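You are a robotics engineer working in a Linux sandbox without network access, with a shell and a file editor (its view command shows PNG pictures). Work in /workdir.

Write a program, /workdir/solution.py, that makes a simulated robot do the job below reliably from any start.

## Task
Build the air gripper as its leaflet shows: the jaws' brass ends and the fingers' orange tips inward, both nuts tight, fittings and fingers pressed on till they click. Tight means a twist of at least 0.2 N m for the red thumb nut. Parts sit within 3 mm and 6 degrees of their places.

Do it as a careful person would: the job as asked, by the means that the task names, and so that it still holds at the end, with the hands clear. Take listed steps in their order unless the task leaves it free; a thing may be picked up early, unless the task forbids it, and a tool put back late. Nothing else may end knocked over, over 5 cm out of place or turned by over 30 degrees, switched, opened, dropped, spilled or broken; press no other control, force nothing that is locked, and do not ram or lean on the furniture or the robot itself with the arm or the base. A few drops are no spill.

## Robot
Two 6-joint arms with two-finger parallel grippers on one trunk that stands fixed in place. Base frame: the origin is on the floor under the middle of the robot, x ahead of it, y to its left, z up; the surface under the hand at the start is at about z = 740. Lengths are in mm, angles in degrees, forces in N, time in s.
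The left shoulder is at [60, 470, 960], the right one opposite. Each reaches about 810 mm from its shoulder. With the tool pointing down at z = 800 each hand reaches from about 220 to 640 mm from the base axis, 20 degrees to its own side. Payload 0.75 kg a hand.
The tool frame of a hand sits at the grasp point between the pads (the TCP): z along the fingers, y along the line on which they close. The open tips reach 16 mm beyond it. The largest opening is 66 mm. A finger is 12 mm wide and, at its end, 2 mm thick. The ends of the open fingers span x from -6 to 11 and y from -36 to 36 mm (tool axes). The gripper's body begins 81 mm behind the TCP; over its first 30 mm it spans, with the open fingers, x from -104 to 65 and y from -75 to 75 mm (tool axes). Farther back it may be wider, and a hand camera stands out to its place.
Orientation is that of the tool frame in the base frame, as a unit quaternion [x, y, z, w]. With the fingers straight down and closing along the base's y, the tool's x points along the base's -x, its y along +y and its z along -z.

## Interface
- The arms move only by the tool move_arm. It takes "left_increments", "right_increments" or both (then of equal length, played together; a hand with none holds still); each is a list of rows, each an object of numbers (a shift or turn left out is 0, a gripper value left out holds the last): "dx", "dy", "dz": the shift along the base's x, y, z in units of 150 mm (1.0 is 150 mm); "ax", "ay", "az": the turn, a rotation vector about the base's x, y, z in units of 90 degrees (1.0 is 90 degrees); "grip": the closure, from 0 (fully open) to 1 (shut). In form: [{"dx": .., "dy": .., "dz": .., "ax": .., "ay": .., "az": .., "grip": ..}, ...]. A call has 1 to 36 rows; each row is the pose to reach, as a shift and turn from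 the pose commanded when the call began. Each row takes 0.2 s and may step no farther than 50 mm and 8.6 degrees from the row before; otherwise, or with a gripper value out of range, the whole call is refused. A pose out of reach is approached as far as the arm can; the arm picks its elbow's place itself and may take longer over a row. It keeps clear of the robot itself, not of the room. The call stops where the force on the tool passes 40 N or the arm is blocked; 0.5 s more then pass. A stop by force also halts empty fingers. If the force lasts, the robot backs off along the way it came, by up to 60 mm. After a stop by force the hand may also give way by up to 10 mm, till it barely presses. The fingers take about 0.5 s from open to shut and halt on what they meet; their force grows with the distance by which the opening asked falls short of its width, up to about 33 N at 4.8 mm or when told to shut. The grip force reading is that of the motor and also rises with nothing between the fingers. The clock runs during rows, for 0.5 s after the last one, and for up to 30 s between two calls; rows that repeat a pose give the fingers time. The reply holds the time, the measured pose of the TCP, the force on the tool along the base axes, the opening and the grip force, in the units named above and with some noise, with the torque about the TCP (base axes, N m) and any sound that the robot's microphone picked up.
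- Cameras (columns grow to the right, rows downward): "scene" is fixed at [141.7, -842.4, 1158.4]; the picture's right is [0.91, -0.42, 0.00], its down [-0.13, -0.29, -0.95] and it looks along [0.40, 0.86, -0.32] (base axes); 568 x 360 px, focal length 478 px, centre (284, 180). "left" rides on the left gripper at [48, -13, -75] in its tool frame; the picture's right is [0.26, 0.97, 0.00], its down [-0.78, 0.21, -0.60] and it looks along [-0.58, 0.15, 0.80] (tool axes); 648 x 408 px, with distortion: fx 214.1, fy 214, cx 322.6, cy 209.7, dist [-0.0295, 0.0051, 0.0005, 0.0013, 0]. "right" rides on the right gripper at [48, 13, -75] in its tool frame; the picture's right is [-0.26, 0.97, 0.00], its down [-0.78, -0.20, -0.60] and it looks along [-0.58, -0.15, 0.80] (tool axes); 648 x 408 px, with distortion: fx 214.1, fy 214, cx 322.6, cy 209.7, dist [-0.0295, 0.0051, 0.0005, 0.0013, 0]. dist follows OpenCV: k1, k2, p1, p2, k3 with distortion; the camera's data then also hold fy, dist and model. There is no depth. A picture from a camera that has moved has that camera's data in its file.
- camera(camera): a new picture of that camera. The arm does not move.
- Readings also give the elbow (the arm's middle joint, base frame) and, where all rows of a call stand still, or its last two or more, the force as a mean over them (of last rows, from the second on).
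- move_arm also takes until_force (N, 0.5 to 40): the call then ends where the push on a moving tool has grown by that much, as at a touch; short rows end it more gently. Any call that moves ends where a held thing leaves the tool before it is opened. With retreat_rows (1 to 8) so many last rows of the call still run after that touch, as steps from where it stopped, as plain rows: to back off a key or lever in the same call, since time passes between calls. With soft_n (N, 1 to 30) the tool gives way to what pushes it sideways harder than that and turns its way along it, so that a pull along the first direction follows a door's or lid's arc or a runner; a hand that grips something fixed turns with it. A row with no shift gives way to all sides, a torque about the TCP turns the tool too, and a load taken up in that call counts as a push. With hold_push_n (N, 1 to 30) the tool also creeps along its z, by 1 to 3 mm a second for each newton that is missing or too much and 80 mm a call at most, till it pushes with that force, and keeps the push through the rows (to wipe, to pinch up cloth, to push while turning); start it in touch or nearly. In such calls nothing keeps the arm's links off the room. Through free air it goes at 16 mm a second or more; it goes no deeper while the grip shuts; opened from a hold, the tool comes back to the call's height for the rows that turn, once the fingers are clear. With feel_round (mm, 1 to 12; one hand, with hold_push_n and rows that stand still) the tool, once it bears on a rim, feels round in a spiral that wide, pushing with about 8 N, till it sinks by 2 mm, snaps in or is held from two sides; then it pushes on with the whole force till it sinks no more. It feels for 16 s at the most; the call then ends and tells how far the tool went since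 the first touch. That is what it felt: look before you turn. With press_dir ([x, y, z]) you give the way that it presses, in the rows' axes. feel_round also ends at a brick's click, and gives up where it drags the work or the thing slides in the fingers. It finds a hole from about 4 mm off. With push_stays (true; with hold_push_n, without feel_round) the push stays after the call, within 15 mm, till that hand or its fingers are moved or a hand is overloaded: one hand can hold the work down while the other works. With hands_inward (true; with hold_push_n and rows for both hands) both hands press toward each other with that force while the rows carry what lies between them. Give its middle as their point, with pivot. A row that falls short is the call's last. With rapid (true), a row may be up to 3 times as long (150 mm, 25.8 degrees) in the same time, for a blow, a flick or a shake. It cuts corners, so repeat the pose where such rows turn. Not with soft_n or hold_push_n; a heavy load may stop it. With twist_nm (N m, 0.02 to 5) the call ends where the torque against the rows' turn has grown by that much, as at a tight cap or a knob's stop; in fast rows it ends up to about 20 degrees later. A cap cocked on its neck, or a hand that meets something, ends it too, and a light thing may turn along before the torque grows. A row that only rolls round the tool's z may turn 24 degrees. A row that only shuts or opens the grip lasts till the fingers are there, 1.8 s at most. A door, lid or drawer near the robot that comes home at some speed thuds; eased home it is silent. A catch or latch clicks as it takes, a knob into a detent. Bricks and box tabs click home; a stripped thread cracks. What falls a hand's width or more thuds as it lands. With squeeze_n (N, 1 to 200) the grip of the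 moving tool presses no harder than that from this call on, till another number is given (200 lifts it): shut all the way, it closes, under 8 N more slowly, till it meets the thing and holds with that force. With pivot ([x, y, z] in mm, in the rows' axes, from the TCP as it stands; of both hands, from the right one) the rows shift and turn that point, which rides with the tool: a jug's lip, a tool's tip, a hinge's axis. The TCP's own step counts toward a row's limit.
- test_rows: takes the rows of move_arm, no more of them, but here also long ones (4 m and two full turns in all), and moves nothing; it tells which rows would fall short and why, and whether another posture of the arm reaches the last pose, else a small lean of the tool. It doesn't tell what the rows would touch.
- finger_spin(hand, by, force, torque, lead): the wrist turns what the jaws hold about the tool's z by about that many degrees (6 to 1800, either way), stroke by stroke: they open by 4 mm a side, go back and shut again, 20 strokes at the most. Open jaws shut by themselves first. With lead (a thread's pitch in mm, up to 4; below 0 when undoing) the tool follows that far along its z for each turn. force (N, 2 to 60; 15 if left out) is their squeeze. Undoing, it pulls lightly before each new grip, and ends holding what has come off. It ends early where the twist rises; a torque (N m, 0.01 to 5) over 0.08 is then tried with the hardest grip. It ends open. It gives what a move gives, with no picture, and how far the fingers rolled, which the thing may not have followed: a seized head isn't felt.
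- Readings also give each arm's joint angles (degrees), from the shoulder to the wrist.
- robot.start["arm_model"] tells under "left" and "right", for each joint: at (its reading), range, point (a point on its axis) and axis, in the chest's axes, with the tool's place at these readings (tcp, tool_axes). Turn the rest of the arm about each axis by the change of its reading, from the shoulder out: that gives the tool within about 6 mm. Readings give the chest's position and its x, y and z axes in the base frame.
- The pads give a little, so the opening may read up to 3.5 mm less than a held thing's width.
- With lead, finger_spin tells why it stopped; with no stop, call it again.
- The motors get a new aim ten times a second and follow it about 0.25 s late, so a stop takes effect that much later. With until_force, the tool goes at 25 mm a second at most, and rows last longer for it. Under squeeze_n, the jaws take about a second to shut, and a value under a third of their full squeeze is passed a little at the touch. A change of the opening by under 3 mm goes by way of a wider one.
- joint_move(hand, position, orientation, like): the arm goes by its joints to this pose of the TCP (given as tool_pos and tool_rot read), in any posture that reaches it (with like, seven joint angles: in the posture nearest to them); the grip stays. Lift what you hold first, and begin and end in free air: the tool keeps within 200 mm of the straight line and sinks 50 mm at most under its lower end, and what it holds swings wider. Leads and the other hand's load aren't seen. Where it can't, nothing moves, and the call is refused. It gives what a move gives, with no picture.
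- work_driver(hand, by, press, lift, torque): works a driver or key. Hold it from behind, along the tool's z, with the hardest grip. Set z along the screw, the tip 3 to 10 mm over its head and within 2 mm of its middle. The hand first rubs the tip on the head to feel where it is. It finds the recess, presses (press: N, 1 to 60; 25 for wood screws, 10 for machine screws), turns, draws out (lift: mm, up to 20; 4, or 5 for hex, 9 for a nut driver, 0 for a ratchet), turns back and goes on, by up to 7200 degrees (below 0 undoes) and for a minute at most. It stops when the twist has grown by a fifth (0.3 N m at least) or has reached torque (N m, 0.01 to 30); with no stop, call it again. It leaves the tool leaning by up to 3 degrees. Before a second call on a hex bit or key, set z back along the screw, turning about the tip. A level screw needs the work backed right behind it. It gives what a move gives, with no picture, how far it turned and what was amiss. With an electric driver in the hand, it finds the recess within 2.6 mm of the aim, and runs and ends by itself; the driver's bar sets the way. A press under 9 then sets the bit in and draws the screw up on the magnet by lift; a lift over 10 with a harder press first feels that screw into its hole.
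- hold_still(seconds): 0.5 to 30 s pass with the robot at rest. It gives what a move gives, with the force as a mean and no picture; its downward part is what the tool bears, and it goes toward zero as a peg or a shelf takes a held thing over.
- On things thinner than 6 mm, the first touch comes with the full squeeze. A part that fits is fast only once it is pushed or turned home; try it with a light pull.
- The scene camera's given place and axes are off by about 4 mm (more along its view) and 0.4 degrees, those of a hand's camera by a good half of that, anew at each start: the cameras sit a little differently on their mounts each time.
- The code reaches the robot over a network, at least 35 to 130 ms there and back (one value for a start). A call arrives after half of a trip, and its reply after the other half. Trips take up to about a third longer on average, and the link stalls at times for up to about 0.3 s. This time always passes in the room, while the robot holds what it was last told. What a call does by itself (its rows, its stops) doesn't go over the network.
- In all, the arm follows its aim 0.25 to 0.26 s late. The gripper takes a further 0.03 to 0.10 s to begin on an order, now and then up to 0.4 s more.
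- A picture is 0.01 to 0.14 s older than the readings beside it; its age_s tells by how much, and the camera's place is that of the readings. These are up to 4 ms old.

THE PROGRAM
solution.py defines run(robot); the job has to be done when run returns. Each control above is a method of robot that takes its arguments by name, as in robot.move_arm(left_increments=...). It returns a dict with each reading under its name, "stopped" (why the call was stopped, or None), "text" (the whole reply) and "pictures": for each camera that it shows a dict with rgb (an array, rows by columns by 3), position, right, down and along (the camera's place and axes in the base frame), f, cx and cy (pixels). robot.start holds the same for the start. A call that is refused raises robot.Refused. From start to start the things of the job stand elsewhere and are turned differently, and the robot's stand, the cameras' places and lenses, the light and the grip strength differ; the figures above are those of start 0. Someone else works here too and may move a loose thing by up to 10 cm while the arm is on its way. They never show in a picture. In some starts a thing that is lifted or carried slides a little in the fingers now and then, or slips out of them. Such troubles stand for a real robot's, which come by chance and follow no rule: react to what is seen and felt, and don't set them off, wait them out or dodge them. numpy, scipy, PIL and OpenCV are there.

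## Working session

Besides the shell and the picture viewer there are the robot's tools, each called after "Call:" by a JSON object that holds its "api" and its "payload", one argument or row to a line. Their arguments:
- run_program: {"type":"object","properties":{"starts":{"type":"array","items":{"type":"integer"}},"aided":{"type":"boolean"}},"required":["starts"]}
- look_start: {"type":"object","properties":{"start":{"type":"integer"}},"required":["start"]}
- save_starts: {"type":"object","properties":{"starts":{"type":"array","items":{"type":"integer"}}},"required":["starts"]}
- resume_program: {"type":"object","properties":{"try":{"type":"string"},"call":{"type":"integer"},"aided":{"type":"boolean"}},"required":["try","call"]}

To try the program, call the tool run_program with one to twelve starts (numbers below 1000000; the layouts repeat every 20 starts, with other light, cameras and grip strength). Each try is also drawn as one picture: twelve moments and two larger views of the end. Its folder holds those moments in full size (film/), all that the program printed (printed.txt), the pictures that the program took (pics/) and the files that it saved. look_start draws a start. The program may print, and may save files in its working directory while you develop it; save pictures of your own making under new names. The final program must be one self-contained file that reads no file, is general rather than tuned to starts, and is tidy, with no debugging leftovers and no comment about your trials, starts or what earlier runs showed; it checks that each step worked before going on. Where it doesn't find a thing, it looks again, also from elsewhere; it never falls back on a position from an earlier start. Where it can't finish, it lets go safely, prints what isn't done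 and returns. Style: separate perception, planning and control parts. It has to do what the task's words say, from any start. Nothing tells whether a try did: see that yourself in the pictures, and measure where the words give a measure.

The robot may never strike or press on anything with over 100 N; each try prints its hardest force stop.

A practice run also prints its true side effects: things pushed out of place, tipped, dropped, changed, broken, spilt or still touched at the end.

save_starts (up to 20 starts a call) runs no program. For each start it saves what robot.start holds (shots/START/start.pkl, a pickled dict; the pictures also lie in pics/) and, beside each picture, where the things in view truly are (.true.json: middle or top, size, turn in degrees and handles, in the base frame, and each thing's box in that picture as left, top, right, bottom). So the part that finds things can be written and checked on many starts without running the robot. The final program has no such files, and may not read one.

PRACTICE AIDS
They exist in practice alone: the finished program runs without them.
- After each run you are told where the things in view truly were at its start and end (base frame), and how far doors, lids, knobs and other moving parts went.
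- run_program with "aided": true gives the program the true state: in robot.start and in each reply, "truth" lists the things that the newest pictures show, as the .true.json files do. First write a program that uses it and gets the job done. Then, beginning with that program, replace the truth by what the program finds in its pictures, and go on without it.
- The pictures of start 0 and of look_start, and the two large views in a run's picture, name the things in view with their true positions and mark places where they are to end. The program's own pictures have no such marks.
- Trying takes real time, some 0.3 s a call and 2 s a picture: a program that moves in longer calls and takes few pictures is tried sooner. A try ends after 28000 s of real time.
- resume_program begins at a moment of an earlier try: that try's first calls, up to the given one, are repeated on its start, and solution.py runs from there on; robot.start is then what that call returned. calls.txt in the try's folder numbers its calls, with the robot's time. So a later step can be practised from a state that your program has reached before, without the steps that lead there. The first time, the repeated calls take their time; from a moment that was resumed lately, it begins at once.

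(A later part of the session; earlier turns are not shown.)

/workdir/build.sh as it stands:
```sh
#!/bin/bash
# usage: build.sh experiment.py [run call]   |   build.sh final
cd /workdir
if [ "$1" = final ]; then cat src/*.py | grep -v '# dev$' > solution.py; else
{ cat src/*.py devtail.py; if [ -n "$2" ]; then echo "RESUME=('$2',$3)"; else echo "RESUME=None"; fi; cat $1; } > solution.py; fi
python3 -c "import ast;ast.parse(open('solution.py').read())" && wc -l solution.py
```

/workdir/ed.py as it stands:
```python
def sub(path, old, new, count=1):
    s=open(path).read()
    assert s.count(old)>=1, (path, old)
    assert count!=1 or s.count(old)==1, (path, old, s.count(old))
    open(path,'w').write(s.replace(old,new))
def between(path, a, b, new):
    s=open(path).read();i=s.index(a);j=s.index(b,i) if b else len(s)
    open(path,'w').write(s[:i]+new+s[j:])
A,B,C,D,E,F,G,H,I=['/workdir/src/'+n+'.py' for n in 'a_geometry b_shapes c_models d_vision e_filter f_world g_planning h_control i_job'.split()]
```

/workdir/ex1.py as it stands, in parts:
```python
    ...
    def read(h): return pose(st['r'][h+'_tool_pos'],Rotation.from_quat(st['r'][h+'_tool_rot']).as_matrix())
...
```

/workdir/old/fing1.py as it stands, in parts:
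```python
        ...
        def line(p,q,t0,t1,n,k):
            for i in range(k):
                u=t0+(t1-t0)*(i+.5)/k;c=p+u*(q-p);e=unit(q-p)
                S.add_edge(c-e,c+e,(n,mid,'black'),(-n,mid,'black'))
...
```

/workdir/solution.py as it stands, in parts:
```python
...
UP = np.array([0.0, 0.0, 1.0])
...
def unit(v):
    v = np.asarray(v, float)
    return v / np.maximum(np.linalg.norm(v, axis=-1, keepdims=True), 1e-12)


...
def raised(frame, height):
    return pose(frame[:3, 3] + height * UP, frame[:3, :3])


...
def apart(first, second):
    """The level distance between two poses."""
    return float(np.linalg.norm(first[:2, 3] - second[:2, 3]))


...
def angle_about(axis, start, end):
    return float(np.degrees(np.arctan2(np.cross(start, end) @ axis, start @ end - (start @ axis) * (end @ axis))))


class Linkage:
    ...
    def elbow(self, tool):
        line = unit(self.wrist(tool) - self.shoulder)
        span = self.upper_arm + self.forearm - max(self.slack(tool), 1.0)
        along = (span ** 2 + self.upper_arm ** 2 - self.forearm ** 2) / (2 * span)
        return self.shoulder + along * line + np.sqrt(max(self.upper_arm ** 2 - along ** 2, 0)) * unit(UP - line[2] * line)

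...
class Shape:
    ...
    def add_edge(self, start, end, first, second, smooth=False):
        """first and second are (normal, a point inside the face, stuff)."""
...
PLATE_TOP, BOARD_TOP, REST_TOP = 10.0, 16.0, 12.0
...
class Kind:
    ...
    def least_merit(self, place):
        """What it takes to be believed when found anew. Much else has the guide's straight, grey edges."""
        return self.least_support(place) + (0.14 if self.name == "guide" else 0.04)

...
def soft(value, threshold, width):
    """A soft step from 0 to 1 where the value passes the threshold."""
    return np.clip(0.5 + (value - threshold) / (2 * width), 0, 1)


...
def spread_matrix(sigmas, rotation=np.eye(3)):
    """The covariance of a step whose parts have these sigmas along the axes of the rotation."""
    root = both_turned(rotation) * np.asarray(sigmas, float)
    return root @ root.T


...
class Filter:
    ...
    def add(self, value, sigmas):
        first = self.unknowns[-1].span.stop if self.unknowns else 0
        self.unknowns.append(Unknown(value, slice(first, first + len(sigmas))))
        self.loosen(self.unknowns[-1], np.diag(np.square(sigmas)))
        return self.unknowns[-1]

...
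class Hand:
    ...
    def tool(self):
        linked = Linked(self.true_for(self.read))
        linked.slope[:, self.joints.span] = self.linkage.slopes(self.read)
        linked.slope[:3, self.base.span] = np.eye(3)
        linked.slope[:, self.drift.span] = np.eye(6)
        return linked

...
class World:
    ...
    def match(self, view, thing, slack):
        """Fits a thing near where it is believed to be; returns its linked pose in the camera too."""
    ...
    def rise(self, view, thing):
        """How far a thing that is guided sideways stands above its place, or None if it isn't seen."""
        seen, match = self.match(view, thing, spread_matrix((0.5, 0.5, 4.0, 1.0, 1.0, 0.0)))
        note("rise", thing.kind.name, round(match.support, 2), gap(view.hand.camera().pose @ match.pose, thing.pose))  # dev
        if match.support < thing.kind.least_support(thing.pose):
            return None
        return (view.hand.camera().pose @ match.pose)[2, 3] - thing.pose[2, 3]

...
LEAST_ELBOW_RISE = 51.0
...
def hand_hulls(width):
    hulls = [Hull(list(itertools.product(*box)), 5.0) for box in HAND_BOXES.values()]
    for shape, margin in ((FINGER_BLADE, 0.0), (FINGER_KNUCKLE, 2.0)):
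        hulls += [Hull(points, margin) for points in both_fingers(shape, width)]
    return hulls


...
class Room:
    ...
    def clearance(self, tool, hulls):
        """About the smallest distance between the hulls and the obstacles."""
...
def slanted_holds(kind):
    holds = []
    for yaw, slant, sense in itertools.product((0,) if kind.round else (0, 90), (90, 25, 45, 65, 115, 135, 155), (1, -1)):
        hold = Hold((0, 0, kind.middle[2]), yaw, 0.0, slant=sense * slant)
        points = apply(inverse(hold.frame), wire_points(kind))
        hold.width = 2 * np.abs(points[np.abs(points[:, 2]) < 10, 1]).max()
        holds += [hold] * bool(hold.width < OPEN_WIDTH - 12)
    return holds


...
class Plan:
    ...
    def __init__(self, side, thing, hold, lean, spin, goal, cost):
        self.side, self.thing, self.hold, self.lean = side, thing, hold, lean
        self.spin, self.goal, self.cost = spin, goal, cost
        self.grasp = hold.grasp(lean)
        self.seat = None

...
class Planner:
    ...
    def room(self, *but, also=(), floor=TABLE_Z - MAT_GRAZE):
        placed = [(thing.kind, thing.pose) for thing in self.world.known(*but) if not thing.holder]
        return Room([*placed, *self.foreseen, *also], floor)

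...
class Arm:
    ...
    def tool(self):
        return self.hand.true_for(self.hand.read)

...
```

```bash
cd /workdir; cat src/b_shapes.py src/c_models.py
```

```text
# ======================================================================================
# Perception: shapes
# ======================================================================================

STUFFS = ("any", "mat", "grey", "black", "steel", "bright", "blue", "red", "orange", "gold", "dim")
EDGE_SPACING = 2.0


def rectangle(x0, x1, y0, y1):
    return np.array([(x0, y0), (x1, y0), (x1, y1), (x0, y1)], float)


def circle(radius, x=0.0, y=0.0, corners=24):
    angles = np.arange(corners) * 2 * np.pi / corners
    radius = radius * 2 / (1 + np.cos(np.pi / corners))
    return np.c_[x + radius * np.cos(angles), y + radius * np.sin(angles)]


def at_height(outline, z):
    return np.c_[outline, np.full(len(outline), float(z))]


class Shape:
    """A rigid thing made of convex solids and flat markings, with sample points on its edges.

    An edge sample has two faces, each with a normal, a direction into the face and a stuff.
    """

    def __init__(self):
        self.solids = []
        self.rows = []
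        self.table = None

    def add_edge(self, start, end, first, second, smooth=False):
        """first and second are (normal, a point inside the face, stuff)."""
        length = np.linalg.norm(end - start)
        count = max(1, int(round(length / EDGE_SPACING)))
        tangent = (end - start) / length
        faces = []
        for normal, inside, stuff in (first, second):
            inward = inside - start
            faces += [*normal, *unit(inward - (inward @ tangent) * tangent), STUFFS.index(stuff)]
        for k in range(count):
            point = start + (k + 0.5) / count * (end - start)
            self.rows.append([*point, *tangent, length / count, smooth, *faces])
        self.table = None

    def solid(self, lower, upper, side, top=None, edges=("upper", "side", "lower"), rounded=False):
        """The convex solid between two anticlockwise outlines in space. A rounded top shows only as an outline."""
        count = len(lower)
        caps = {"lower": (-UP, lower.mean(0), side), "upper": (UP, upper.mean(0), top or side)}
        walls = []
        for k in range(count):
            quad = np.array([lower[k], lower[(k + 1) % count], upper[(k + 1) % count], upper[k]])
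            walls.append((unit(np.cross(quad[2] - quad[0], quad[3] - quad[1])), quad.mean(0), side))
        for k in range(count):
            for name, outline in (("lower", lower), ("upper", upper)):
                if name in edges:
                    self.add_edge(outline[k], outline[(k + 1) % count], caps[name], walls[k], rounded and name == "upper")
            if "side" in edges:
                self.add_edge(lower[k], upper[k], walls[k - 1], walls[k], smooth=count > 8)
        planes = np.array([[*normal, normal @ point] for normal, point, _ in [*walls, *caps.values()]])
        self.solids.append((planes, np.r_[lower, upper]))
        return self

    def prism(self, outline, z0, z1, side, top=None, **options):
        return self.solid(at_height(outline, z0), at_height(outline, z1), side, top, **options)

    def mark(self, outline, z, inside, outside):
        """The rim of a hole or a patch on a face that looks up."""
        points = at_height(outline, z)
        middle = points.mean(0)
        for start, end in zip(points, np.roll(points, -1, 0)):
            self.add_edge(start, end, (UP, middle, inside), (UP, start + end - middle, outside))
        return self

    def include(self, other, place, edges=True):
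        """Adds another shape at a pose; without edges it only hides what is behind it."""
        rotation = place[:3, :3]
        for planes, corners in other.solids:
            normals = planes[:, :3] @ rotation.T
            self.solids.append((np.c_[normals, planes[:, 3] + normals @ place[:3, 3]], apply(place, corners)))
        if edges:
            rows = np.array(other.rows)
            for first in (0, 3, 8, 11, 15, 18):
                rows[:, first:first + 3] = rows[:, first:first + 3] @ rotation.T
            rows[:, :3] += place[:3, 3]
            self.rows += rows.tolist()
            self.table = None
        return self

    def corners(self):
        return np.concatenate([corners for _, corners in self.solids])

    def hides(self, points, eye):
        """Which of the points lie behind a solid when seen from the eye."""
        rays = eye - points
        starts = points + 0.25 * unit(rays)
        hidden = np.zeros(len(points), bool)
        for planes, _ in self.solids:
            outside = starts @ planes[:, :3].T - planes[:, 3] + 0.03
            slope = rays @ planes[:, :3].T
            with np.errstate(divide="ignore", invalid="ignore"):
                crossing = -outside / slope
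            enter = np.where(slope < 0, crossing, 0).max(1).clip(0)
            leave = np.where(slope >= 0, crossing, 1).min(1)
            hidden |= enter < leave
        return hidden

    def facing(self, eye):
        """Edge samples that show from the eye: index, direction into the near face and the two stuffs.

        The second stuff is negative where it is the background, which should differ from the first.
        """
        if self.table is None:
            self.table = np.array(self.rows)
        table = self.table
        rays = unit(eye - table[:, :3])
        first, second = (rays * table[:, 8:11]).sum(1), (rays * table[:, 15:18]).sum(1)
        smooth = table[:, 7] > 0
        shown = np.where(smooth, first * second < 0, np.maximum(first, second) > 0.08)
        index = np.flatnonzero(shown)
        index = index[~self.hides(table[index, :3], eye)]
        swap = (second > first)[index]
        near = np.where(swap[:, None], table[index, 15:22], table[index, 8:15])
        far = np.where(swap, table[index, 14], table[index, 21])
        outline = np.minimum(first, second)[index] < 0.08
        across = unit(np.cross(table[index, 3:6], rays[index]))
        inward = np.where(smooth[index, None], -table[index, 8:11] - table[index, 15:18], near[:, 3:6])
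        sign = (across * inward).sum(1)
        stuff = near[:, 6].astype(int)
        return index, across * np.sign(sign)[:, None], stuff, np.where(outline, -stuff, far).astype(int)


# ======================================================================================
# Perception: the robot's fingers and the things of the job
# ======================================================================================

OPEN_WIDTH = 66.0
TIP_Z = 16.0
PAD_X = 2.7
FINGER_BLADE = np.array([(7.9, 0, 16), (-1.8, 0, 16), (7.9, 2, 16), (-1.8, 2, 16), (-20.6, 5.2, -35.8),
                         (-20.6, 25, -35.8), (19.4, 27, -40.8), (20.5, 5, -43.5), (-20, 6, -64)])
FINGER_KNUCKLE = np.array([(x, y, z) for x, z in ((20, -41), (26, -46), (28.5, -53), (29, -67), (-20, -64))
                           for y in (5, 29)])


def both_fingers(points, width):
    """Points of one finger, given from its pad outward, on both fingers in the tool's frame."""
    return [(np.asarray(points, float) + (0, width / 2, 0)) * (1, side, 1) for side in (1, -1)]


def finger_outline(width):
    """The edges of the fingertips that stand out against the table."""
    shape = Shape()
    corners = [(7.2, 0, 16), (-1.8, 0, 16), (-20.6, 5.2, -35.8), (7.9, 2, 16), (19.4, 27, -40.8), (5, 6, -15)]
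    for side, (front, back, heel, crest, knee, inside) in zip((1, -1), both_fingers(corners, width)):
        inward = np.array([0.0, -side, 0.0])
        for start, end, first, last, normal in ((front, back, 0.1, 0.9, inward), (back, heel, 0.04, 1.0, inward),
                                                (crest, knee, 0.03, 0.6, unit((1, 0, 0.2)))):
            shape.add_edge(start + first * (end - start), start + last * (end - start),
                           (normal, inside, "black"), (-normal, inside, "black"))
    return shape


def turned_piece(shape, radius, z0, z1, side, top=None, top_radius=None, at=(0, 0), **options):
    """Adds a round solid, conical if it has another radius at its top."""
    lower, upper = circle(radius, *at), circle(top_radius or radius, *at)
    return shape.solid(at_height(lower, z0), at_height(upper, z1), side, top, **options)


# Places on the body. Its frame lies on the table under the bore, with y along the row of studs.
PORTS = [(-43.0, side * 25.0, 42.0) for side in (-1, 1)]
SENSOR_HOLES = [(0.0, side * 82.0, 46.0) for side in (-1, 1)]
STUD_Y, STUD_TOP = 54.0, 88.0
BLOCK_TOP = 58.0
GUIDE_HEIGHT, COVER_HEIGHT = 16.0, 5.0
PLATE_TOP, BOARD_TOP, REST_TOP = 10.0, 16.0, 12.0


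def body_shape():
    shape = Shape().prism(rectangle(-59.7, 59.7, -84.7, 84.7), 0, PLATE_TOP, "steel", "bright", edges=("upper",))
    shape.prism(rectangle(-23.85, 23.85, -65.85, 65.85), 22, BLOCK_TOP, "black", "dim")
    shape.prism(rectangle(-55.7, -23.85, -43.85, 43.85), 22, 42, "black", "dim")
    shape.mark(circle(14.9), BLOCK_TOP, "bright", "dim")
    for side, port, hole in zip((-1, 1), PORTS, SENSOR_HOLES):
        shape.prism(rectangle(-10.85, 10.85, *sorted((side * 65.85, side * 91.8))), 22, 46, "black", "dim")
        for x, y, z in (port, hole):
            shape.mark(circle(5.85, x, y), z, "bright", "dim")
        stud = (0, side * STUD_Y)
        turned_piece(shape, 3.9, BLOCK_TOP, STUD_TOP - 2, "steel", at=stud, edges=("side",))
        turned_piece(shape, 3.9, STUD_TOP - 2, STUD_TOP, "steel", "bright", 3.0, at=stud, edges=("upper",))
    return shape


def slotted_plate(height, slot, side, top, slot_inside):
    """The guide or the cover: the frame around the slot hides things, the slot doesn't."""
    shape = Shape().prism(rectangle(-24, 24, -66, 66), 0, height, side, top)
    shape.solids.clear()
    x, y = slot
    for bar in ((-24, -x, -66, 66), (x, 24, -66, 66), (-x, x, y, 66), (-x, x, -66, -y)):
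        shape.prism(rectangle(*bar), 0, height, side, edges=())
    shape.mark(rectangle(-x, x, -y, y), height, slot_inside, top)
    for end in (-1, 1):
        shape.mark(circle(4.5, 0, end * STUD_Y), height, "any", top)
    return shape


def board_shape():
    return Shape().prism(rectangle(-89.9, 89.9, -79.9, 79.9), 0, BOARD_TOP, "steel", "grey", edges=("upper",))


def leaflet_shape():
    """The lower part of the leaning card, with room at its sides. Its frame lies under the front edge."""
    lower, upper = rectangle(0, 3, -218, 218), rectangle(140, 143, -218, 218)
    shape = Shape().solid(at_height(lower, 0), at_height(upper, 200), "bright", edges=())
    left, right, rise = np.array([0, 210.0, 0]), np.array([0, -210.0, 0]), np.array([70.0, 0, 100])
    face = (unit((-1, 0, 0.7)), rise, "bright")
    shape.add_edge(left, right, face, (UP, -rise * (1, 0, 0), "mat"))
    for corner in (left, right):
        shape.add_edge(corner, corner + rise, face, (-face[0], rise, "bright"))
    return shape


def jaw_shape():
    """Its frame lies under the post, with y toward the brass end."""
    shape = Shape().prism(rectangle(-8, 8, -10.05, 9.9), 0, 11, "steel", "bright")
    shape.prism(rectangle(-7.85, 7.85, 9.9, 16), 0, 11, "gold")
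    return shape.prism(rectangle(-5.9, 5.9, -5.9, 5.9), 11, 30.6, "steel", "bright", edges=("side", "upper"))


def finger_shape():
    """Its frame lies under the socket, with y toward the orange tip."""
    shape = Shape().prism(rectangle(-9.3, 9.3, -9.35, 9.35), 0, 51.6, "black")
    return shape.prism(rectangle(-9.5, 9.5, 9.35, 20.7), 36, 51.8, "orange")


def nut_shape():
    shape = turned_piece(Shape(), 7.3, 0, 16.2, "red")
    return turned_piece(shape, 12.6, 16.2, 26.8, "red").mark(circle(4.4), 26.8, "any", "red")


def piston_shape():
    shape = turned_piece(Shape(), 12.7, 0, 7.8, "black", edges=())
    turned_piece(shape, 12.95, 7.8, 10.7, "bright", rounded=True)
    turned_piece(shape, 5.85, 10.7, 29.5, "gold", edges=("side", "lower"))
    return turned_piece(shape, 5.85, 29.5, 34.7, "gold", top_radius=3.45, edges=("side", "upper"))


def sensor_shape():
    shape = turned_piece(Shape(), 4.0, 0, 24.5, "steel", edges=("side", "lower"))
    return turned_piece(shape, 6.5, 24.5, 43.4, "gold")


def fitting_shape():
    shape = turned_piece(Shape(), 4.0, 0, 11, "steel", edges=("side", "lower"))
    turned_piece(shape, 6.8, 11, 28.5, "steel", edges=("side",))
    return turned_piece(shape, 7.05, 28.5, 31.8, "blue").mark(circle(3.0), 31.8, "any", "blue")


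class Kind:
    """A sort of thing.

    keys are patches by which it is noticed: stuff, place on the thing and size; the first is the most
    telling. turns are the turns about its own z that leave it as it was; a round thing has all of them.
    falls are the tilts, about x and y, at which it can lie or lean when it has fallen.
    """

    def __init__(self, name, shape, keys, turns=(0,), falls=(), fixed=False, levels=(0.0,)):
        self.name, self.shape, self.keys, self.fixed, self.levels = name, shape, keys, fixed, levels
        self.round = turns is None
        self.turns = tuple(range(-180, 180, 15)) if self.round else turns
        self.corners = shape.corners()
        low, high = self.corners.min(0), self.corners.max(0)
        self.middle, self.radius = (low + high) / 2, np.linalg.norm(high - low) / 2
        self.small = bool(self.radius < 40)
        self.rests = [self.resting(turn((x, y, 0))) for x, y in ((0, 0), *falls)]
        self.side_rests = [rest for rest in self.rests if 60 < tilt_of(rest) < 120]

    def resting(self, rotation):
        """Its pose, so turned, on the level z = 0 with its middle over the origin."""
        return pose((*-(rotation @ self.middle)[:2], -(self.corners @ rotation[2]).min()), rotation)

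    def least_support(self, place):
        """The share of its edges that must show. A lying fitting is nearly all bare steel, which mirrors the mat."""
        return 0.21 if self.name == "fitting" and lies(place) else 0.3

    def least_merit(self, place):
        """What it takes to be believed when found anew. Much else has the guide's straight, grey edges."""
        return self.least_support(place) + (0.14 if self.name == "guide" else 0.04)

    def handicap(self, place):
        """A fallen pose has to fit better than an upright one; more so the guide's underside, which is any plain block."""
        return 0.1 if self.name == "guide" and lies(place) else 0.03 * fallen(place)

    def play(self, place, shift, swivel, axes=np.eye(3)):
        """The covariance of its pose where it rests; fallen, it can also rock."""
        if fallen(place):
            return spread_matrix((shift, shift, 1.0 if self.small else 3.0, 2.5, 2.5, swivel), axes)
        return spread_matrix((shift, shift, 0.2, 0.05, 0.05, 0.0 if self.round else swivel), axes)


PLATE_FALLS = ((8, 0), (20, 0), (32, 0), (44, 0), (0, 14), (0, 27))
KINDS = {kind.name: kind for kind in (
    Kind("body", body_shape(), [("black", (0, 0, BLOCK_TOP), (48, 132))], fixed=True),
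    Kind("board", board_shape(), [("grey", (0, 0, BOARD_TOP), (180, 160))], turns=(0, 180)),
    Kind("leaflet", leaflet_shape(), []),
    Kind("rest", Shape().prism(rectangle(-30, 30, -50, 50), 0, REST_TOP / 2, "steel", edges=()), []),
    Kind("guide", slotted_plate(GUIDE_HEIGHT, (8.47, 34.45), "steel", "grey", "steel"),
         [("grey", (0, 0, GUIDE_HEIGHT), (48, 132))], turns=(0, 180), falls=(*PLATE_FALLS, (90, 0), (180, 0))),
    Kind("cover", slotted_plate(COVER_HEIGHT, (6.6, 32.0), "blue", "blue", "any"),
         [("blue", (0, 0, COVER_HEIGHT), (48, 132))], turns=(0, 180), falls=PLATE_FALLS, levels=(REST_TOP, 0.0)),
    Kind("finger", finger_shape(), [("orange", (0, 15, 46), (14, 14))],
         falls=((0, 90), (0, -90), (90, 0), (-72.5, 0), (0, 180))),
    Kind("nut", nut_shape(), [("red", (0, 0, 22), (24, 24))], turns=None, falls=((0, 72), (0, 90), (0, 180))),
    Kind("sensor", sensor_shape(), [("gold", (0, 0, 36), (14, 14))], turns=None, falls=((0, 87), (0, 180))),
    Kind("fitting", fitting_shape(), [("blue", (0, 0, 31), (12, 12))], turns=None, falls=((0, 90), (0, 180))),
    Kind("piston", piston_shape(), [("gold", (0, 0, 24), (14, 14))], turns=None, falls=((0, 111), (0, 90))),
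    Kind("jaw", jaw_shape(), [("gold", (0, 13, 7), (10, 10)), ("grey", (0, 0, 28), (12, 12))],
         falls=((0, 93), (0, -93), (96, 0), (-90, 0), (-117, 0))),
)}
PAIRS = ("fitting", "sensor", "jaw", "nut", "finger")
NESTS = {"fitting": [(-60, 0, 5), (0, 0, 5)], "nut": [(-60, -55, 16), (0, -55, 16)],
         "sensor": [(-60, 55, 4), (0, 55, 4)], "piston": [(60, 0, 16)]}
```

```bash
cd /workdir; cat src/d_vision.py src/e_filter.py
```

```text
# ======================================================================================
# Perception: pictures and fitting
# ======================================================================================

MAT_COLOUR = np.array([100.0, 130.0, 105.0])


def soft(value, threshold, width):
    """A soft step from 0 to 1 where the value passes the threshold."""
    return np.clip(0.5 + (value - threshold) / (2 * width), 0, 1)


def sample(image, pixels, interpolation=cv2.INTER_LINEAR):
    flat = np.ascontiguousarray(pixels, np.float32).reshape(-1, pixels.shape[-2], 2)
    values = cv2.remap(image, flat, None, interpolation, borderMode=cv2.BORDER_REPLICATE)
    return values.reshape(pixels.shape[:-1] + image.shape[2:])


def told_pose(shot):
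    return pose(shot["position"], Rotation.from_matrix(np.c_[shot["right"], shot["down"], shot["along"]]).as_matrix())


class Picture:
    """A picture with its lens, its colours balanced on the green mat and sorted into stuffs."""

    def __init__(self, shot):
        self.focal = np.array([shot["f"], shot.get("fy", shot["f"])], float)
        self.centre = np.array([shot["cx"], shot["cy"]], float) - 0.5
        self.distortion = np.array(shot.get("dist", np.zeros(5)), float)
        self.rgb = self.balanced(np.asarray(shot["rgb"], np.float32))
        self.size = np.array(self.rgb.shape[1::-1])
        self.free = np.ones(self.rgb.shape[:2], np.uint8)
        self.stuffs = self.sorted_colours()
        self.slopes = {}

    @staticmethod
    def balanced(rgb):
        logs = np.log(cv2.blur(rgb, (5, 5))[::3, ::3].reshape(-1, 3) + 4)
        colour = np.c_[logs[:, 0] - logs[:, 1], logs[:, 2] - logs[:, 1]]
        green = (colour.sum(1) < -0.24) & (np.abs(colour[:, 0] - colour[:, 1]) < 0.55) & (logs[:, 1] > 3.9)
        if green.sum() < 100:
            return rgb
        green &= np.abs(colour - np.median(colour[green], 0)).max(1) < 0.1
        return rgb * (MAT_COLOUR / (np.exp(np.median(logs[green], 0)) - 4)).astype(np.float32)

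    def sorted_colours(self):
        logs = np.log(cv2.GaussianBlur(self.rgb, (0, 0), 0.6) + 6)
        redness, warmth = logs[..., 0] - logs[..., 1], logs[..., 0] - logs[..., 2]
        light = logs.mean(2) - np.log(MAT_COLOUR + 6).mean()
        plain = soft(-np.abs(warmth), -0.5, 0.15) * soft(-redness, -0.35, 0.1)
        maps = {
            "any": np.ones_like(light),
            "mat": plain * soft(-redness, 0.13, 0.05),
            "grey": plain * soft(redness, -0.13, 0.05) * soft(light, -0.75, 0.2),
            "black": plain * soft(-light, 0.3, 0.2) * np.maximum(soft(redness, -0.17, 0.05), soft(-light, 0.9, 0.2)),
            "steel": plain,
            "bright": plain * soft(redness, -0.15, 0.06) * soft(light, -0.45, 0.25),
            "blue": soft(-warmth, 0.5, 0.15),
            "red": soft(redness, 0.6, 0.15) * soft(redness - 0.62 * warmth, 0.0, 0.1),
            "orange": soft(warmth, 0.8, 0.2) * soft(redness - 0.22 * warmth, 0, 0.08) * soft(0.6 * warmth - redness, 0, 0.1),
            "gold": soft(warmth, 0.55, 0.2) * soft(0.29 * warmth - redness, 0, 0.08),
            "dim": soft(-light, 0.1, 0.4),
        }
        return np.stack([maps[name] for name in STUFFS]).astype(np.float32)

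    def stuff(self, name):
        return self.stuffs[STUFFS.index(name)] * self.free

    def project(self, points):
        """Pixels of points in the camera's frame."""
        flat = points[..., :2] / np.maximum(points[..., 2:], 1.0)
        k1, k2, p1, p2, _ = self.distortion
        x, y = flat[..., 0], flat[..., 1]
        r2 = np.minimum(x * x + y * y, 5.0)
        grow = 1 + k1 * r2 + k2 * r2 * r2
        bent = np.stack([x * grow + 2 * p1 * x * y + p2 * (r2 + 2 * x * x),
                         y * grow + p1 * (r2 + 2 * y * y) + 2 * p2 * x * y], -1)
        return bent * self.focal + self.centre

    def pixel_slopes(self, points):
        """How the pixels move with the points, (n, 2, 3)."""
        base = self.project(points)
        return np.stack([(self.project(points + 0.01 * axis) - base) / 0.01 for axis in np.eye(3)], -1)

    def cover(self, hulls, margin):
        """Marks the convex hulls of point sets in the camera's frame as not to be looked at."""
        for points in hulls:
            hull = cv2.convexHull(np.round(self.project(points)).astype(np.int32))
            cv2.fillConvexPoly(self.free, hull, 0)
            cv2.polylines(self.free, [hull], True, 0, 2 * margin)

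    def is_free(self, pixels):
        inside = ((pixels > 3) & (pixels < self.size - 4)).all(-1)
        spots = np.clip(np.round(pixels).astype(int), 0, self.size - 1)
        return inside & (self.free[spots[..., 1], spots[..., 0]] > 0)

    def likeness(self, stuffs, pixels):
        """How well the pixels (m, n, 2) look like the n stuffs; a negative stuff means any other."""
        spots = np.clip(np.round(pixels).astype(int), 0, self.size - 1)
        value = self.stuffs[np.abs(stuffs), spots[..., 1], spots[..., 0]]
        telling = ~np.isin(-stuffs, (STUFFS.index("steel"), STUFFS.index("dim")))
        return np.where(stuffs >= 0, 0.1 + 0.9 * value, 1 - 0.7 * value * telling)

    def sides_agree(self, edges, pixels, offsets):
        inner, outer = (np.max([self.likeness(stuffs, pixels + sign * offset * edges.normal) for offset in offsets], 0)
                        for sign, stuffs in ((-1, edges.inner), (1, edges.outer)))
        return inner * outer

    def edge_strength(self, edges, pixels, blur):
        """Coarse evidence, from 0 to 1, for the edges at the pixels (m, n, 2)."""
        if blur not in self.slopes:
            smooth = cv2.GaussianBlur(self.rgb, (0, 0), blur)
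            scale = blur / (smooth.mean(2, keepdims=True) + 30)
            dy, dx = (np.gradient(smooth, axis=axis) * scale for axis in (0, 1))
            self.slopes[blur] = np.dstack([(dx * dx).sum(2), 2 * (dx * dy).sum(2), (dy * dy).sum(2)])
        nx, ny = edges.normal[..., 0], edges.normal[..., 1]
        slope = np.sqrt((sample(self.slopes[blur], pixels) * np.stack([nx * nx, nx * ny, ny * ny], -1)).sum(-1).clip(0))
        return slope / (slope + 0.12) * self.sides_agree(edges, pixels, [1.8 + 0.45 * blur])

    def edge_peaks(self, edges, reach):
        """Offsets along each edge's normal, within reach, at which there is an edge, and their scores."""
        steps = np.arange(-reach - 1.5, reach + 1.51, 0.5)
        lines = edges.pixel + steps[:, None, None] * edges.normal
        along = edges.normal[:, ::-1] * (1, -1)
        profile = sum(sample(self.rgb, lines + shift * along, cv2.INTER_CUBIC) for shift in (-0.8, 0, 0.8)) / 3
        slope = np.linalg.norm(ndimage.gaussian_filter1d(profile, 1.1, axis=0, order=1), axis=-1) * 2
        before, here, after = slope[1:-3], slope[2:-2], slope[3:-1]
        peak = (here > before) & (here >= after)
        offsets = steps[2:-2, None] + np.where(peak, 0.25 * (before - after) / np.minimum(before + after - 2 * here, -1e-6), 0)
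        contrast = here / (profile[2:-2].mean(-1) + 30)
        scores = contrast ** 2 / (contrast ** 2 + 0.07 ** 2) * (0.6 + 0.4 * contrast / (contrast + 0.3))
        return offsets, scores * peak * self.sides_agree(edges, lines[2:-2], (1.6, 2.8)) * self.is_free(lines[2:-2])


class Edges:
    """The edge samples of a shape that a picture should show, for a pose of the shape in the camera's frame."""

    def __init__(self, picture, shape, seen_at, screens=(), most=700):
        eye = inverse(seen_at)[:3, 3]
        index, inward, inner, outer = shape.facing(eye)
        table = shape.table[index]
        points = apply(seen_at, table[:, :3])
        keep = picture.is_free(picture.project(points)) & (points[:, 2] > 20)
        for other, other_at in screens:
            back = inverse(other_at)
            keep[keep] = ~other.hides(apply(back, points[keep]), back[:3, 3])
        self.share = keep.sum() / max(len(keep), 1)
        keep = np.flatnonzero(keep)
        stride = len(keep) // most + 1
        keep = keep[::stride]
        self.local, self.inner, self.outer = table[keep, :3], inner[keep], outer[keep]
        points = points[keep]
        slopes = picture.pixel_slopes(points) @ seen_at[:3, :3]
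        along = np.einsum("nij,nj->ni", slopes, table[keep, 3:6])
        normal = unit(along[:, ::-1] * (1, -1))
        into = (np.einsum("nij,nj->ni", slopes, inward[keep]) * normal).sum(1)
        self.normal = normal * np.where(into > 0, -1, 1)[:, None]
        self.pixel = picture.project(points)
        self.weight = np.minimum(np.linalg.norm(along, axis=1) * table[keep, 6] * stride / 3, 1)
        crease = (self.outer >= 0) & ((table[keep, 8:11] * table[keep, 15:18]).sum(1) < 0.9)
        self.weight *= np.where(crease, 0.5, 1.0)

    def __len__(self):
        return len(self.local)

    def motion(self, picture, seen_at):
        """How far each edge lies from its first place, along its normal, and how that grows with a step."""
        points = apply(seen_at, self.local)
        slope = np.einsum("ni,nij->nj", self.normal, picture.pixel_slopes(points))
        lever = np.radians(np.cross(points - seen_at[:3, 3], slope))
        return ((picture.project(points) - self.pixel) * self.normal).sum(1), np.c_[slope, lever]


def search(picture, shape, seen_at, covariance, screens=(), most=2000, rounds=5):
    """The score and the pose, among those that the covariance allows, at which the edges are best met.

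    Each round searches a finer grid round the best pose of the round before.
    """
    edges = Edges(picture, shape, seen_at, screens, most=220)
    if len(edges) < 6:
        return 0.0, seen_at
    root = np.linalg.cholesky(covariance + 1e-6 * np.eye(6))
    motion = edges.motion(picture, seen_at)[1] @ root
    values, vectors = np.linalg.eigh(motion.T @ motion / len(edges))
    pixels_per_sigma = np.sqrt(2 * values.clip(1e-9))
    spacing = 1.5
    while np.prod(2 * (2.6 * pixels_per_sigma // spacing) + 1) > most:
        spacing *= 1.15
    counts = 2.6 * pixels_per_sigma // spacing
    grid = np.array(list(itertools.product(*(np.arange(-n, n + 1) for n in counts)))) * spacing / pixels_per_sigma
    grid = grid[(grid ** 2).sum(1) < 10]
    directions = root @ vectors
    steps = grid @ directions.T
    rotations = Rotation.from_rotvec(steps[:, 3:], degrees=True).as_matrix() @ seen_at[:3, :3]
    pixels = picture.project(edges.local @ rotations.transpose(0, 2, 1) + (seen_at[:3, 3] + steps[:, :3])[:, None])
    blur = 1.1 * 1.5 ** min(round(np.log(spacing / 1.5) / np.log(1.5)), 7)
    strength = np.where(picture.is_free(pixels), picture.edge_strength(edges, pixels, blur), 0.12)
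    scores = strength @ edges.weight / (edges.weight.sum() + 2) * (1 - 0.012 * (grid ** 2).sum(1))
    best = nudged(seen_at, steps[scores.argmax()])
    if spacing < 2 or rounds == 1:
        return scores.max(), best
    narrow = directions * np.minimum(0.45 * spacing / pixels_per_sigma, 1)
    return search(picture, shape, best, narrow @ narrow.T, screens, most, rounds - 1)


class Match:
    """A shape's pose in the camera's frame, refined from a start on the picture's edges under a prior.

    support is the share of the expected edges that were found, share is how much of the shape is in view.
    """

    def __init__(self, picture, shape, prior, covariance, start, screens=(), reaches=(3, 2, 1.5), noise=0.8):
        self.pose, self.support, self.expected, self.share = start, 0.0, 0.0, 0.0
        stiffness = np.linalg.inv(covariance + 1e-6 * np.eye(6))
        for reach in reaches:
            edges = Edges(picture, shape, self.pose, screens)
            if len(edges) < 6:
                self.support = 0.0
                return
            offsets, scores = picture.edge_peaks(edges, reach)
            for width in (0.7 * reach, 0.5 * reach, 0.4 * reach):
                moved, rows = edges.motion(picture, self.pose)
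                merits = scores * np.exp(-0.5 * ((offsets - moved) / width) ** 2)
                chosen = merits.argmax(0), np.arange(len(edges))
                weight = merits[chosen] * edges.weight
                self.information = (rows.T * weight) @ rows / noise ** 2
                pull = rows.T @ (weight * (offsets[chosen] - moved)) / noise ** 2
                step = np.linalg.solve(self.information + stiffness, pull + stiffness @ gap(prior, self.pose))
                self.pose = nudged(self.pose, step)
            self.pull = pull - self.information @ step
            self.expected, self.share = edges.weight.sum(), edges.share
            self.support = weight.sum() / (self.expected + 1)
        self.covariance = np.linalg.inv(self.information + stiffness)
        self.floor = self.model_error(picture, apply(self.pose, edges.local), weight + 1e-6)

    def model_error(self, picture, points, weight):
        """The covariance of what blur and the shape's own errors add, however many edges are seen."""
        middle = weight @ points / weight.sum()
        radius = np.sqrt(weight @ ((points - middle) ** 2).sum(1) / weight.sum()) + 1
        distance = np.linalg.norm(middle)
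        error = 0.1 + 0.15 * distance / picture.focal[0]
        floor = np.zeros((6, 6))
        floor[:3, :3] = error ** 2 * (np.eye(3) + np.outer(middle, middle) / radius ** 2)
        floor[3:, 3:] = (0.3 + np.degrees(1.5 * error / radius)) ** 2 * np.eye(3)
        carry = carry_over(self.pose[:3, 3] - middle)
        return carry @ floor @ carry.T


# ======================================================================================
# Perception: one Kalman filter for the errors of the arms and the poses of the things
# ======================================================================================

STATE_SIZE = 150


class Linked:
    """A pose that depends on the filter's state, with the slope of its step against that state."""

    def __init__(self, frame, slope=None):
        self.pose = frame
        self.slope = np.zeros((6, STATE_SIZE)) if slope is None else slope

    def __matmul__(self, other):
        frame = self.pose @ other.pose
        carried = carry_over(frame[:3, 3] - self.pose[:3, 3]) @ self.slope
        return Linked(frame, carried + both_turned(self.pose[:3, :3]) @ other.slope)

    def seen_from(self, viewer):
        carried = carry_over(self.pose[:3, 3] - viewer.pose[:3, 3]) @ viewer.slope
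        return Linked(inverse(viewer.pose) @ self.pose, both_turned(viewer.pose[:3, :3].T) @ (self.slope - carried))


def spread_matrix(sigmas, rotation=np.eye(3)):
    """The covariance of a step whose parts have these sigmas along the axes of the rotation."""
    root = both_turned(rotation) * np.asarray(sigmas, float)
    return root @ root.T


class Unknown:
    """A piece of the filter's state: a pose or a row of numbers."""

    def __init__(self, value, span):
        self.value, self.span = value, span

    def shift(self, step):
        self.value = nudged(self.value, step) if self.value.ndim == 2 else self.value + step

    def linked(self):
        return Linked(self.value, np.eye(STATE_SIZE)[self.span])


class Filter:
    def __init__(self):
        self.covariance = np.zeros((STATE_SIZE, STATE_SIZE))
        self.unknowns = []

    def add(self, value, sigmas):
        first = self.unknowns[-1].span.stop if self.unknowns else 0
        self.unknowns.append(Unknown(value, slice(first, first + len(sigmas))))
        self.loosen(self.unknowns[-1], np.diag(np.square(sigmas)))
        return self.unknowns[-1]

    def loosen(self, unknown, covariance):
        self.covariance[unknown.span, unknown.span] += covariance

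    def assign(self, unknown, linked, covariance):
        """Makes a pose of the state equal to a linked pose, give or take the covariance."""
        unknown.value = linked.pose
        rows = linked.slope @ self.covariance
        own = rows @ linked.slope.T
        self.covariance[unknown.span] = rows
        self.covariance[:, unknown.span] = rows.T
        self.covariance[unknown.span, unknown.span] = own + covariance

    def fade(self, unknown, kept, sigmas):
        """Keeps a share of some numbers and lets the rest of them be new."""
        unknown.value = kept * unknown.value
        self.covariance[unknown.span] *= kept
        self.covariance[:, unknown.span] *= kept
        self.loosen(unknown, (1 - kept ** 2) * np.diag(np.square(sigmas)))

    def spread(self, linked):
        return linked.slope @ self.covariance @ linked.slope.T

    def update(self, linked, information, pull, floor):
        """Takes in a measurement of the linked pose's step, given in information form plus a noise floor."""
        shared = self.covariance @ linked.slope.T
        gain = shared @ np.linalg.inv(np.eye(6) + information @ (linked.slope @ shared + floor))
        change = gain @ pull
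        self.covariance -= gain @ information @ shared.T
        self.covariance = (self.covariance + self.covariance.T) / 2
        for unknown in self.unknowns:
            unknown.shift(change[unknown.span])


class Hand:
    """Where a hand and its camera truly are for a pose that the motors read."""

    DRIFT = (0.7, 0.7, 0.7, 0.25, 0.25, 0.25)

    def __init__(self, start, side, estimator):
        self.side, self.filter = side, estimator
        self.linkage = Linkage(start, side)
        self.read = read_pose(start, side)
        self.width = start[f"{side}_grip_width"]
        self.told_mount = inverse(self.read) @ told_pose(start["pictures"][side])
        self.mount = estimator.add(self.told_mount, (2.5, 2.5, 3.0, 0.25, 0.25, 0.25))
        self.joints = estimator.add(np.zeros(6), (1.0, 1.0, 1.5, 2.0, 2.5, 2.5))
        self.base = estimator.add(np.zeros(3), (2.0, 2.0, 3.0))
        self.drift = estimator.add(np.zeros(6), self.DRIFT)
        self.calibrations = 0

    def move_to(self, read):
        """The error that the joints' offsets don't explain changes with the way travelled."""
        step = gap(read, self.read)
        way = np.linalg.norm(step[:3]) / 300 + np.linalg.norm(step[3:]) / 70
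        self.filter.fade(self.drift, np.exp(-way), self.DRIFT)
        self.read = read

    def true_for(self, read):
        return nudged(self.linkage.bent(read, self.joints.value), self.drift.value + np.r_[self.base.value, 0, 0, 0])

    def read_for(self, true):
        read = true
        for _ in range(4):
            read = nudged(read, gap(true, self.true_for(read)))
        return read

    def tool(self):
        linked = Linked(self.true_for(self.read))
        linked.slope[:, self.joints.span] = self.linkage.slopes(self.read)
        linked.slope[:3, self.base.span] = np.eye(3)
        linked.slope[:, self.drift.span] = np.eye(6)
        return linked

    def camera(self):
        return self.tool() @ self.mount.linked()


def read_pose(reply, side):
    return pose(reply[f"{side}_tool_pos"], Rotation.from_quat(reply[f"{side}_tool_rot"]).as_matrix())
```

```bash
cd /workdir; ./build.sh final; python3 - <<'E'
import ast,re,collections
s=open('solution.py').read()
words=collections.Counter(re.findall(r'[A-Za-z_]\w*',s))
t=ast.parse(s)
names=set()
for n in ast.walk(t):
    if isinstance(n,(ast.FunctionDef,ast.ClassDef)): names.add(n.name)
    if isinstance(n,ast.Name) and isinstance(n.ctx,ast.Store): names.add(n.id)
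    if isinstance(n,ast.Attribute) and isinstance(n.ctx,ast.Store): names.add(n.attr)
print([n for n in names if words[n]<2])
loads={n.attr for n in ast.walk(t) if isinstance(n,ast.Attribute) and isinstance(n.ctx,ast.Load)}
print('attrs never loaded',{n.attr for n in ast.walk(t) if isinstance(n,ast.Attribute) and isinstance(n.ctx,ast.Store)}-loads)
for f in ast.walk(t):
    if isinstance(f,ast.FunctionDef):
        st={n.id for n in ast.walk(f) if isinstance(n,ast.Name) and isinstance(n.ctx,ast.Store)}|{a.arg for a in f.args.args}
        ld={n.id for n in ast.walk(f) if isinstance(n,ast.Name) and isinstance(n.ctx,ast.Load)}
        if st-ld-{'_','self'}: print(f.name, st-ld)
import builtins
defined=names|{a.arg for f in ast.walk(t) if isinstance(f,(ast.FunctionDef,ast.Lambda)) for a in f.args.args+[x for x in (f.args.vararg,f.args.kwarg) if x]}|set(dir(builtins))|{'contextlib','functools','itertools','re','cv2','np','ndimage','ConvexHull','cKDTree','Rotation'}
print('undefined',{n.id for n in ast.walk(t) if isinstance(n,ast.Name)}-defined)
for i,l in enumerate(s.split('\n')):
    if len(l)>120: print(i+1,len(l),l.strip()[:170])
E
```

```text
2290 solution.py
['run', 'TIP_Z', '__matmul__', '__len__']
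attrs never loaded {'lean'}
rise {'seen'}
undefined {'setback', 'refusal', 'trouble', 'also'}
159 123 return self.shoulder + along * line + np.sqrt(max(self.upper_arm ** 2 - along ** 2, 0)) * unit(UP - line[2] * line)
171 123 return angle_about(forearm, hinge, pitch), angle_about(pitch, forearm, roll), angle_about(roll, pitch, tool[:3, 1])
243 122 self.add_edge(outline[k], outline[(k + 1) % count], caps[name], walls[k], rounded and name == "upper")
477 123 """A fallen pose has to fit better than an upright one; more so the guide's underside, which is any plain block."""
570 125 "orange": soft(warmth, 0.8, 0.2) * soft(redness - 0.22 * warmth, 0, 0.08) * soft(0.6 * warmth - redness, 0, 0.1),
639 127 offsets = steps[2:-2, None] + np.where(peak, 0.25 * (before - after) / np.minimum(before + after - 2 * here, -1e-6), 0)
1136 122 """How high over the mat a small thing rests if its middle is there: on the board, the body's plate or the mat."""
1147 126 cases += list(itertools.product(kind.rests, kind.levels + (PLATE_TOP, BOARD_TOP) * kind.small, kind.keys[:1]))[1:]
1211 128 if merit < kind.least_merit(place) or any(apart(place, other) < 25 for thing in missing for other in thing.shunned):
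1387 123 if twist > 80 or not 14 < pitch < 115 or roll > 163 or linkage.elbow(tool)[2] - linkage.shoulder[2] < LEAST_ELBOW_RISE:
1471 122 for yaw, slant, sense in itertools.product((0,) if kind.round else (0, 90), (90, 25, 45, 65, 115, 135, 155), (1, -1)):
1600 122 clearance = min(room.clearance(raised(tools[index], height), hand_hulls(opening)) for height in (0, rise / 2))
1721 121 """The hand, that much deeper than usual, at a nut that high over its seat, wound back for a clockwise stroke."""
```

```bash
cd /workdir; python3 - <<'E'
from ed import *
sub(C,"TIP_Z = 16.0\n","")
sub(A,"""        return self.shoulder + along * line + np.sqrt(max(self.upper_arm ** 2 - along ** 2, 0)) * unit(UP - line[2] * line)
""","""        across = np.sqrt(max(self.upper_arm ** 2 - along ** 2, 0))
        return self.shoulder + along * line + across * unit(UP - line[2] * line)
""")
sub(A,"""        return angle_about(forearm, hinge, pitch), angle_about(pitch, forearm, roll), angle_about(roll, pitch, tool[:3, 1])
""","""        return (angle_about(forearm, hinge, pitch), angle_about(pitch, forearm, roll),
                angle_about(roll, pitch, tool[:3, 1]))
""")
sub(B,"""                    self.add_edge(outline[k], outline[(k + 1) % count], caps[name], walls[k], rounded and name == "upper")
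""","""                    smooth = rounded and name == "upper"
                    self.add_edge(outline[k], outline[(k + 1) % count], caps[name], walls[k], smooth)
""")
sub(C,'''"""A fallen pose has to fit better than an upright one; more so the guide's underside, which is any plain block."""''','''"""A fallen pose has to fit better than an upright one; more so the guide's featureless underside."""''')
sub(D,"""            "orange": soft(warmth, 0.8, 0.2) * soft(redness - 0.22 * warmth, 0, 0.08) * soft(0.6 * warmth - redness, 0, 0.1),
""","""            "orange": (soft(warmth, 0.8, 0.2) * soft(redness - 0.22 * warmth, 0, 0.08)
                       * soft(0.6 * warmth - redness, 0, 0.1)),
""")
sub(D,"""        offsets = steps[2:-2, None] + np.where(peak, 0.25 * (before - after) / np.minimum(before + after - 2 * here, -1e-6), 0)
""","""        curvature = np.minimum(before + after - 2 * here, -1e-6)
        offsets = steps[2:-2, None] + np.where(peak, 0.25 * (before - after) / curvature, 0)
""")
sub(F,'''"""How high over the mat a small thing rests if its middle is there: on the board, the body's plate or the mat."""''','''"""How high a small thing rests if its middle is there: on the board, the body's plate or the mat."""''')
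sub(F,"""            cases += list(itertools.product(kind.rests, kind.levels + (PLATE_TOP, BOARD_TOP) * kind.small, kind.keys[:1]))[1:]
""","""            levels = kind.levels + (PLATE_TOP, BOARD_TOP) * kind.small
            cases += list(itertools.product(kind.rests, levels, kind.keys[:1]))[1:]
""")
sub(F,"""            if merit < kind.least_merit(place) or any(apart(place, other) < 25 for thing in missing for other in thing.shunned):
""","""            shunned = any(apart(place, other) < 25 for thing in missing for other in thing.shunned)
            if shunned or merit < kind.least_merit(place):
""")
sub(F,"""        seen, match = self.match(view, thing, spread_matrix((0.5, 0.5, 4.0, 1.0, 1.0, 0.0)))""","""        _, match = self.match(view, thing, spread_matrix((0.5, 0.5, 4.0, 1.0, 1.0, 0.0)))""")
sub(G,"""    if twist > 80 or not 14 < pitch < 115 or roll > 163 or linkage.elbow(tool)[2] - linkage.shoulder[2] < LEAST_ELBOW_RISE:
""","""    elbow_rise = linkage.elbow(tool)[2] - linkage.shoulder[2]
    if twist > 80 or not 14 < pitch < 115 or roll > 163 or elbow_rise < LEAST_ELBOW_RISE:
""")
sub(G,"""    holds = []
    for yaw, slant, sense in itertools.product((0,) if kind.round else (0, 90), (90, 25, 45, 65, 115, 135, 155), (1, -1)):
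""","""    holds, yaws = [], (0,) if kind.round else (0, 90)
    for yaw, slant, sense in itertools.product(yaws, (90, 25, 45, 65, 115, 135, 155), (1, -1)):
""")
sub(G,"""            clearance = min(room.clearance(raised(tools[index], height), hand_hulls(opening)) for height in (0, rise / 2))
""","""            clearance = min(room.clearance(raised(tools[index], lift), hand_hulls(opening)) for lift in (0, rise / 2))
""")
sub(G,'''"""The hand, that much deeper than usual, at a nut that high over its seat, wound back for a clockwise stroke."""''','''"""The hand, deeper than usual, at a nut that high over its seat, wound back for a clockwise stroke."""''')
sub(G,"""        self.side, self.thing, self.hold, self.lean = side, thing, hold, lean
""","""        self.side, self.thing, self.hold = side, thing, hold
        self.lean = lean  # dev
""")
E
./build.sh final; awk 'length>120' solution.py; python3 -c "import solution"; cp solution.py old/final_028.py
```

```text
2297 solution.py
```

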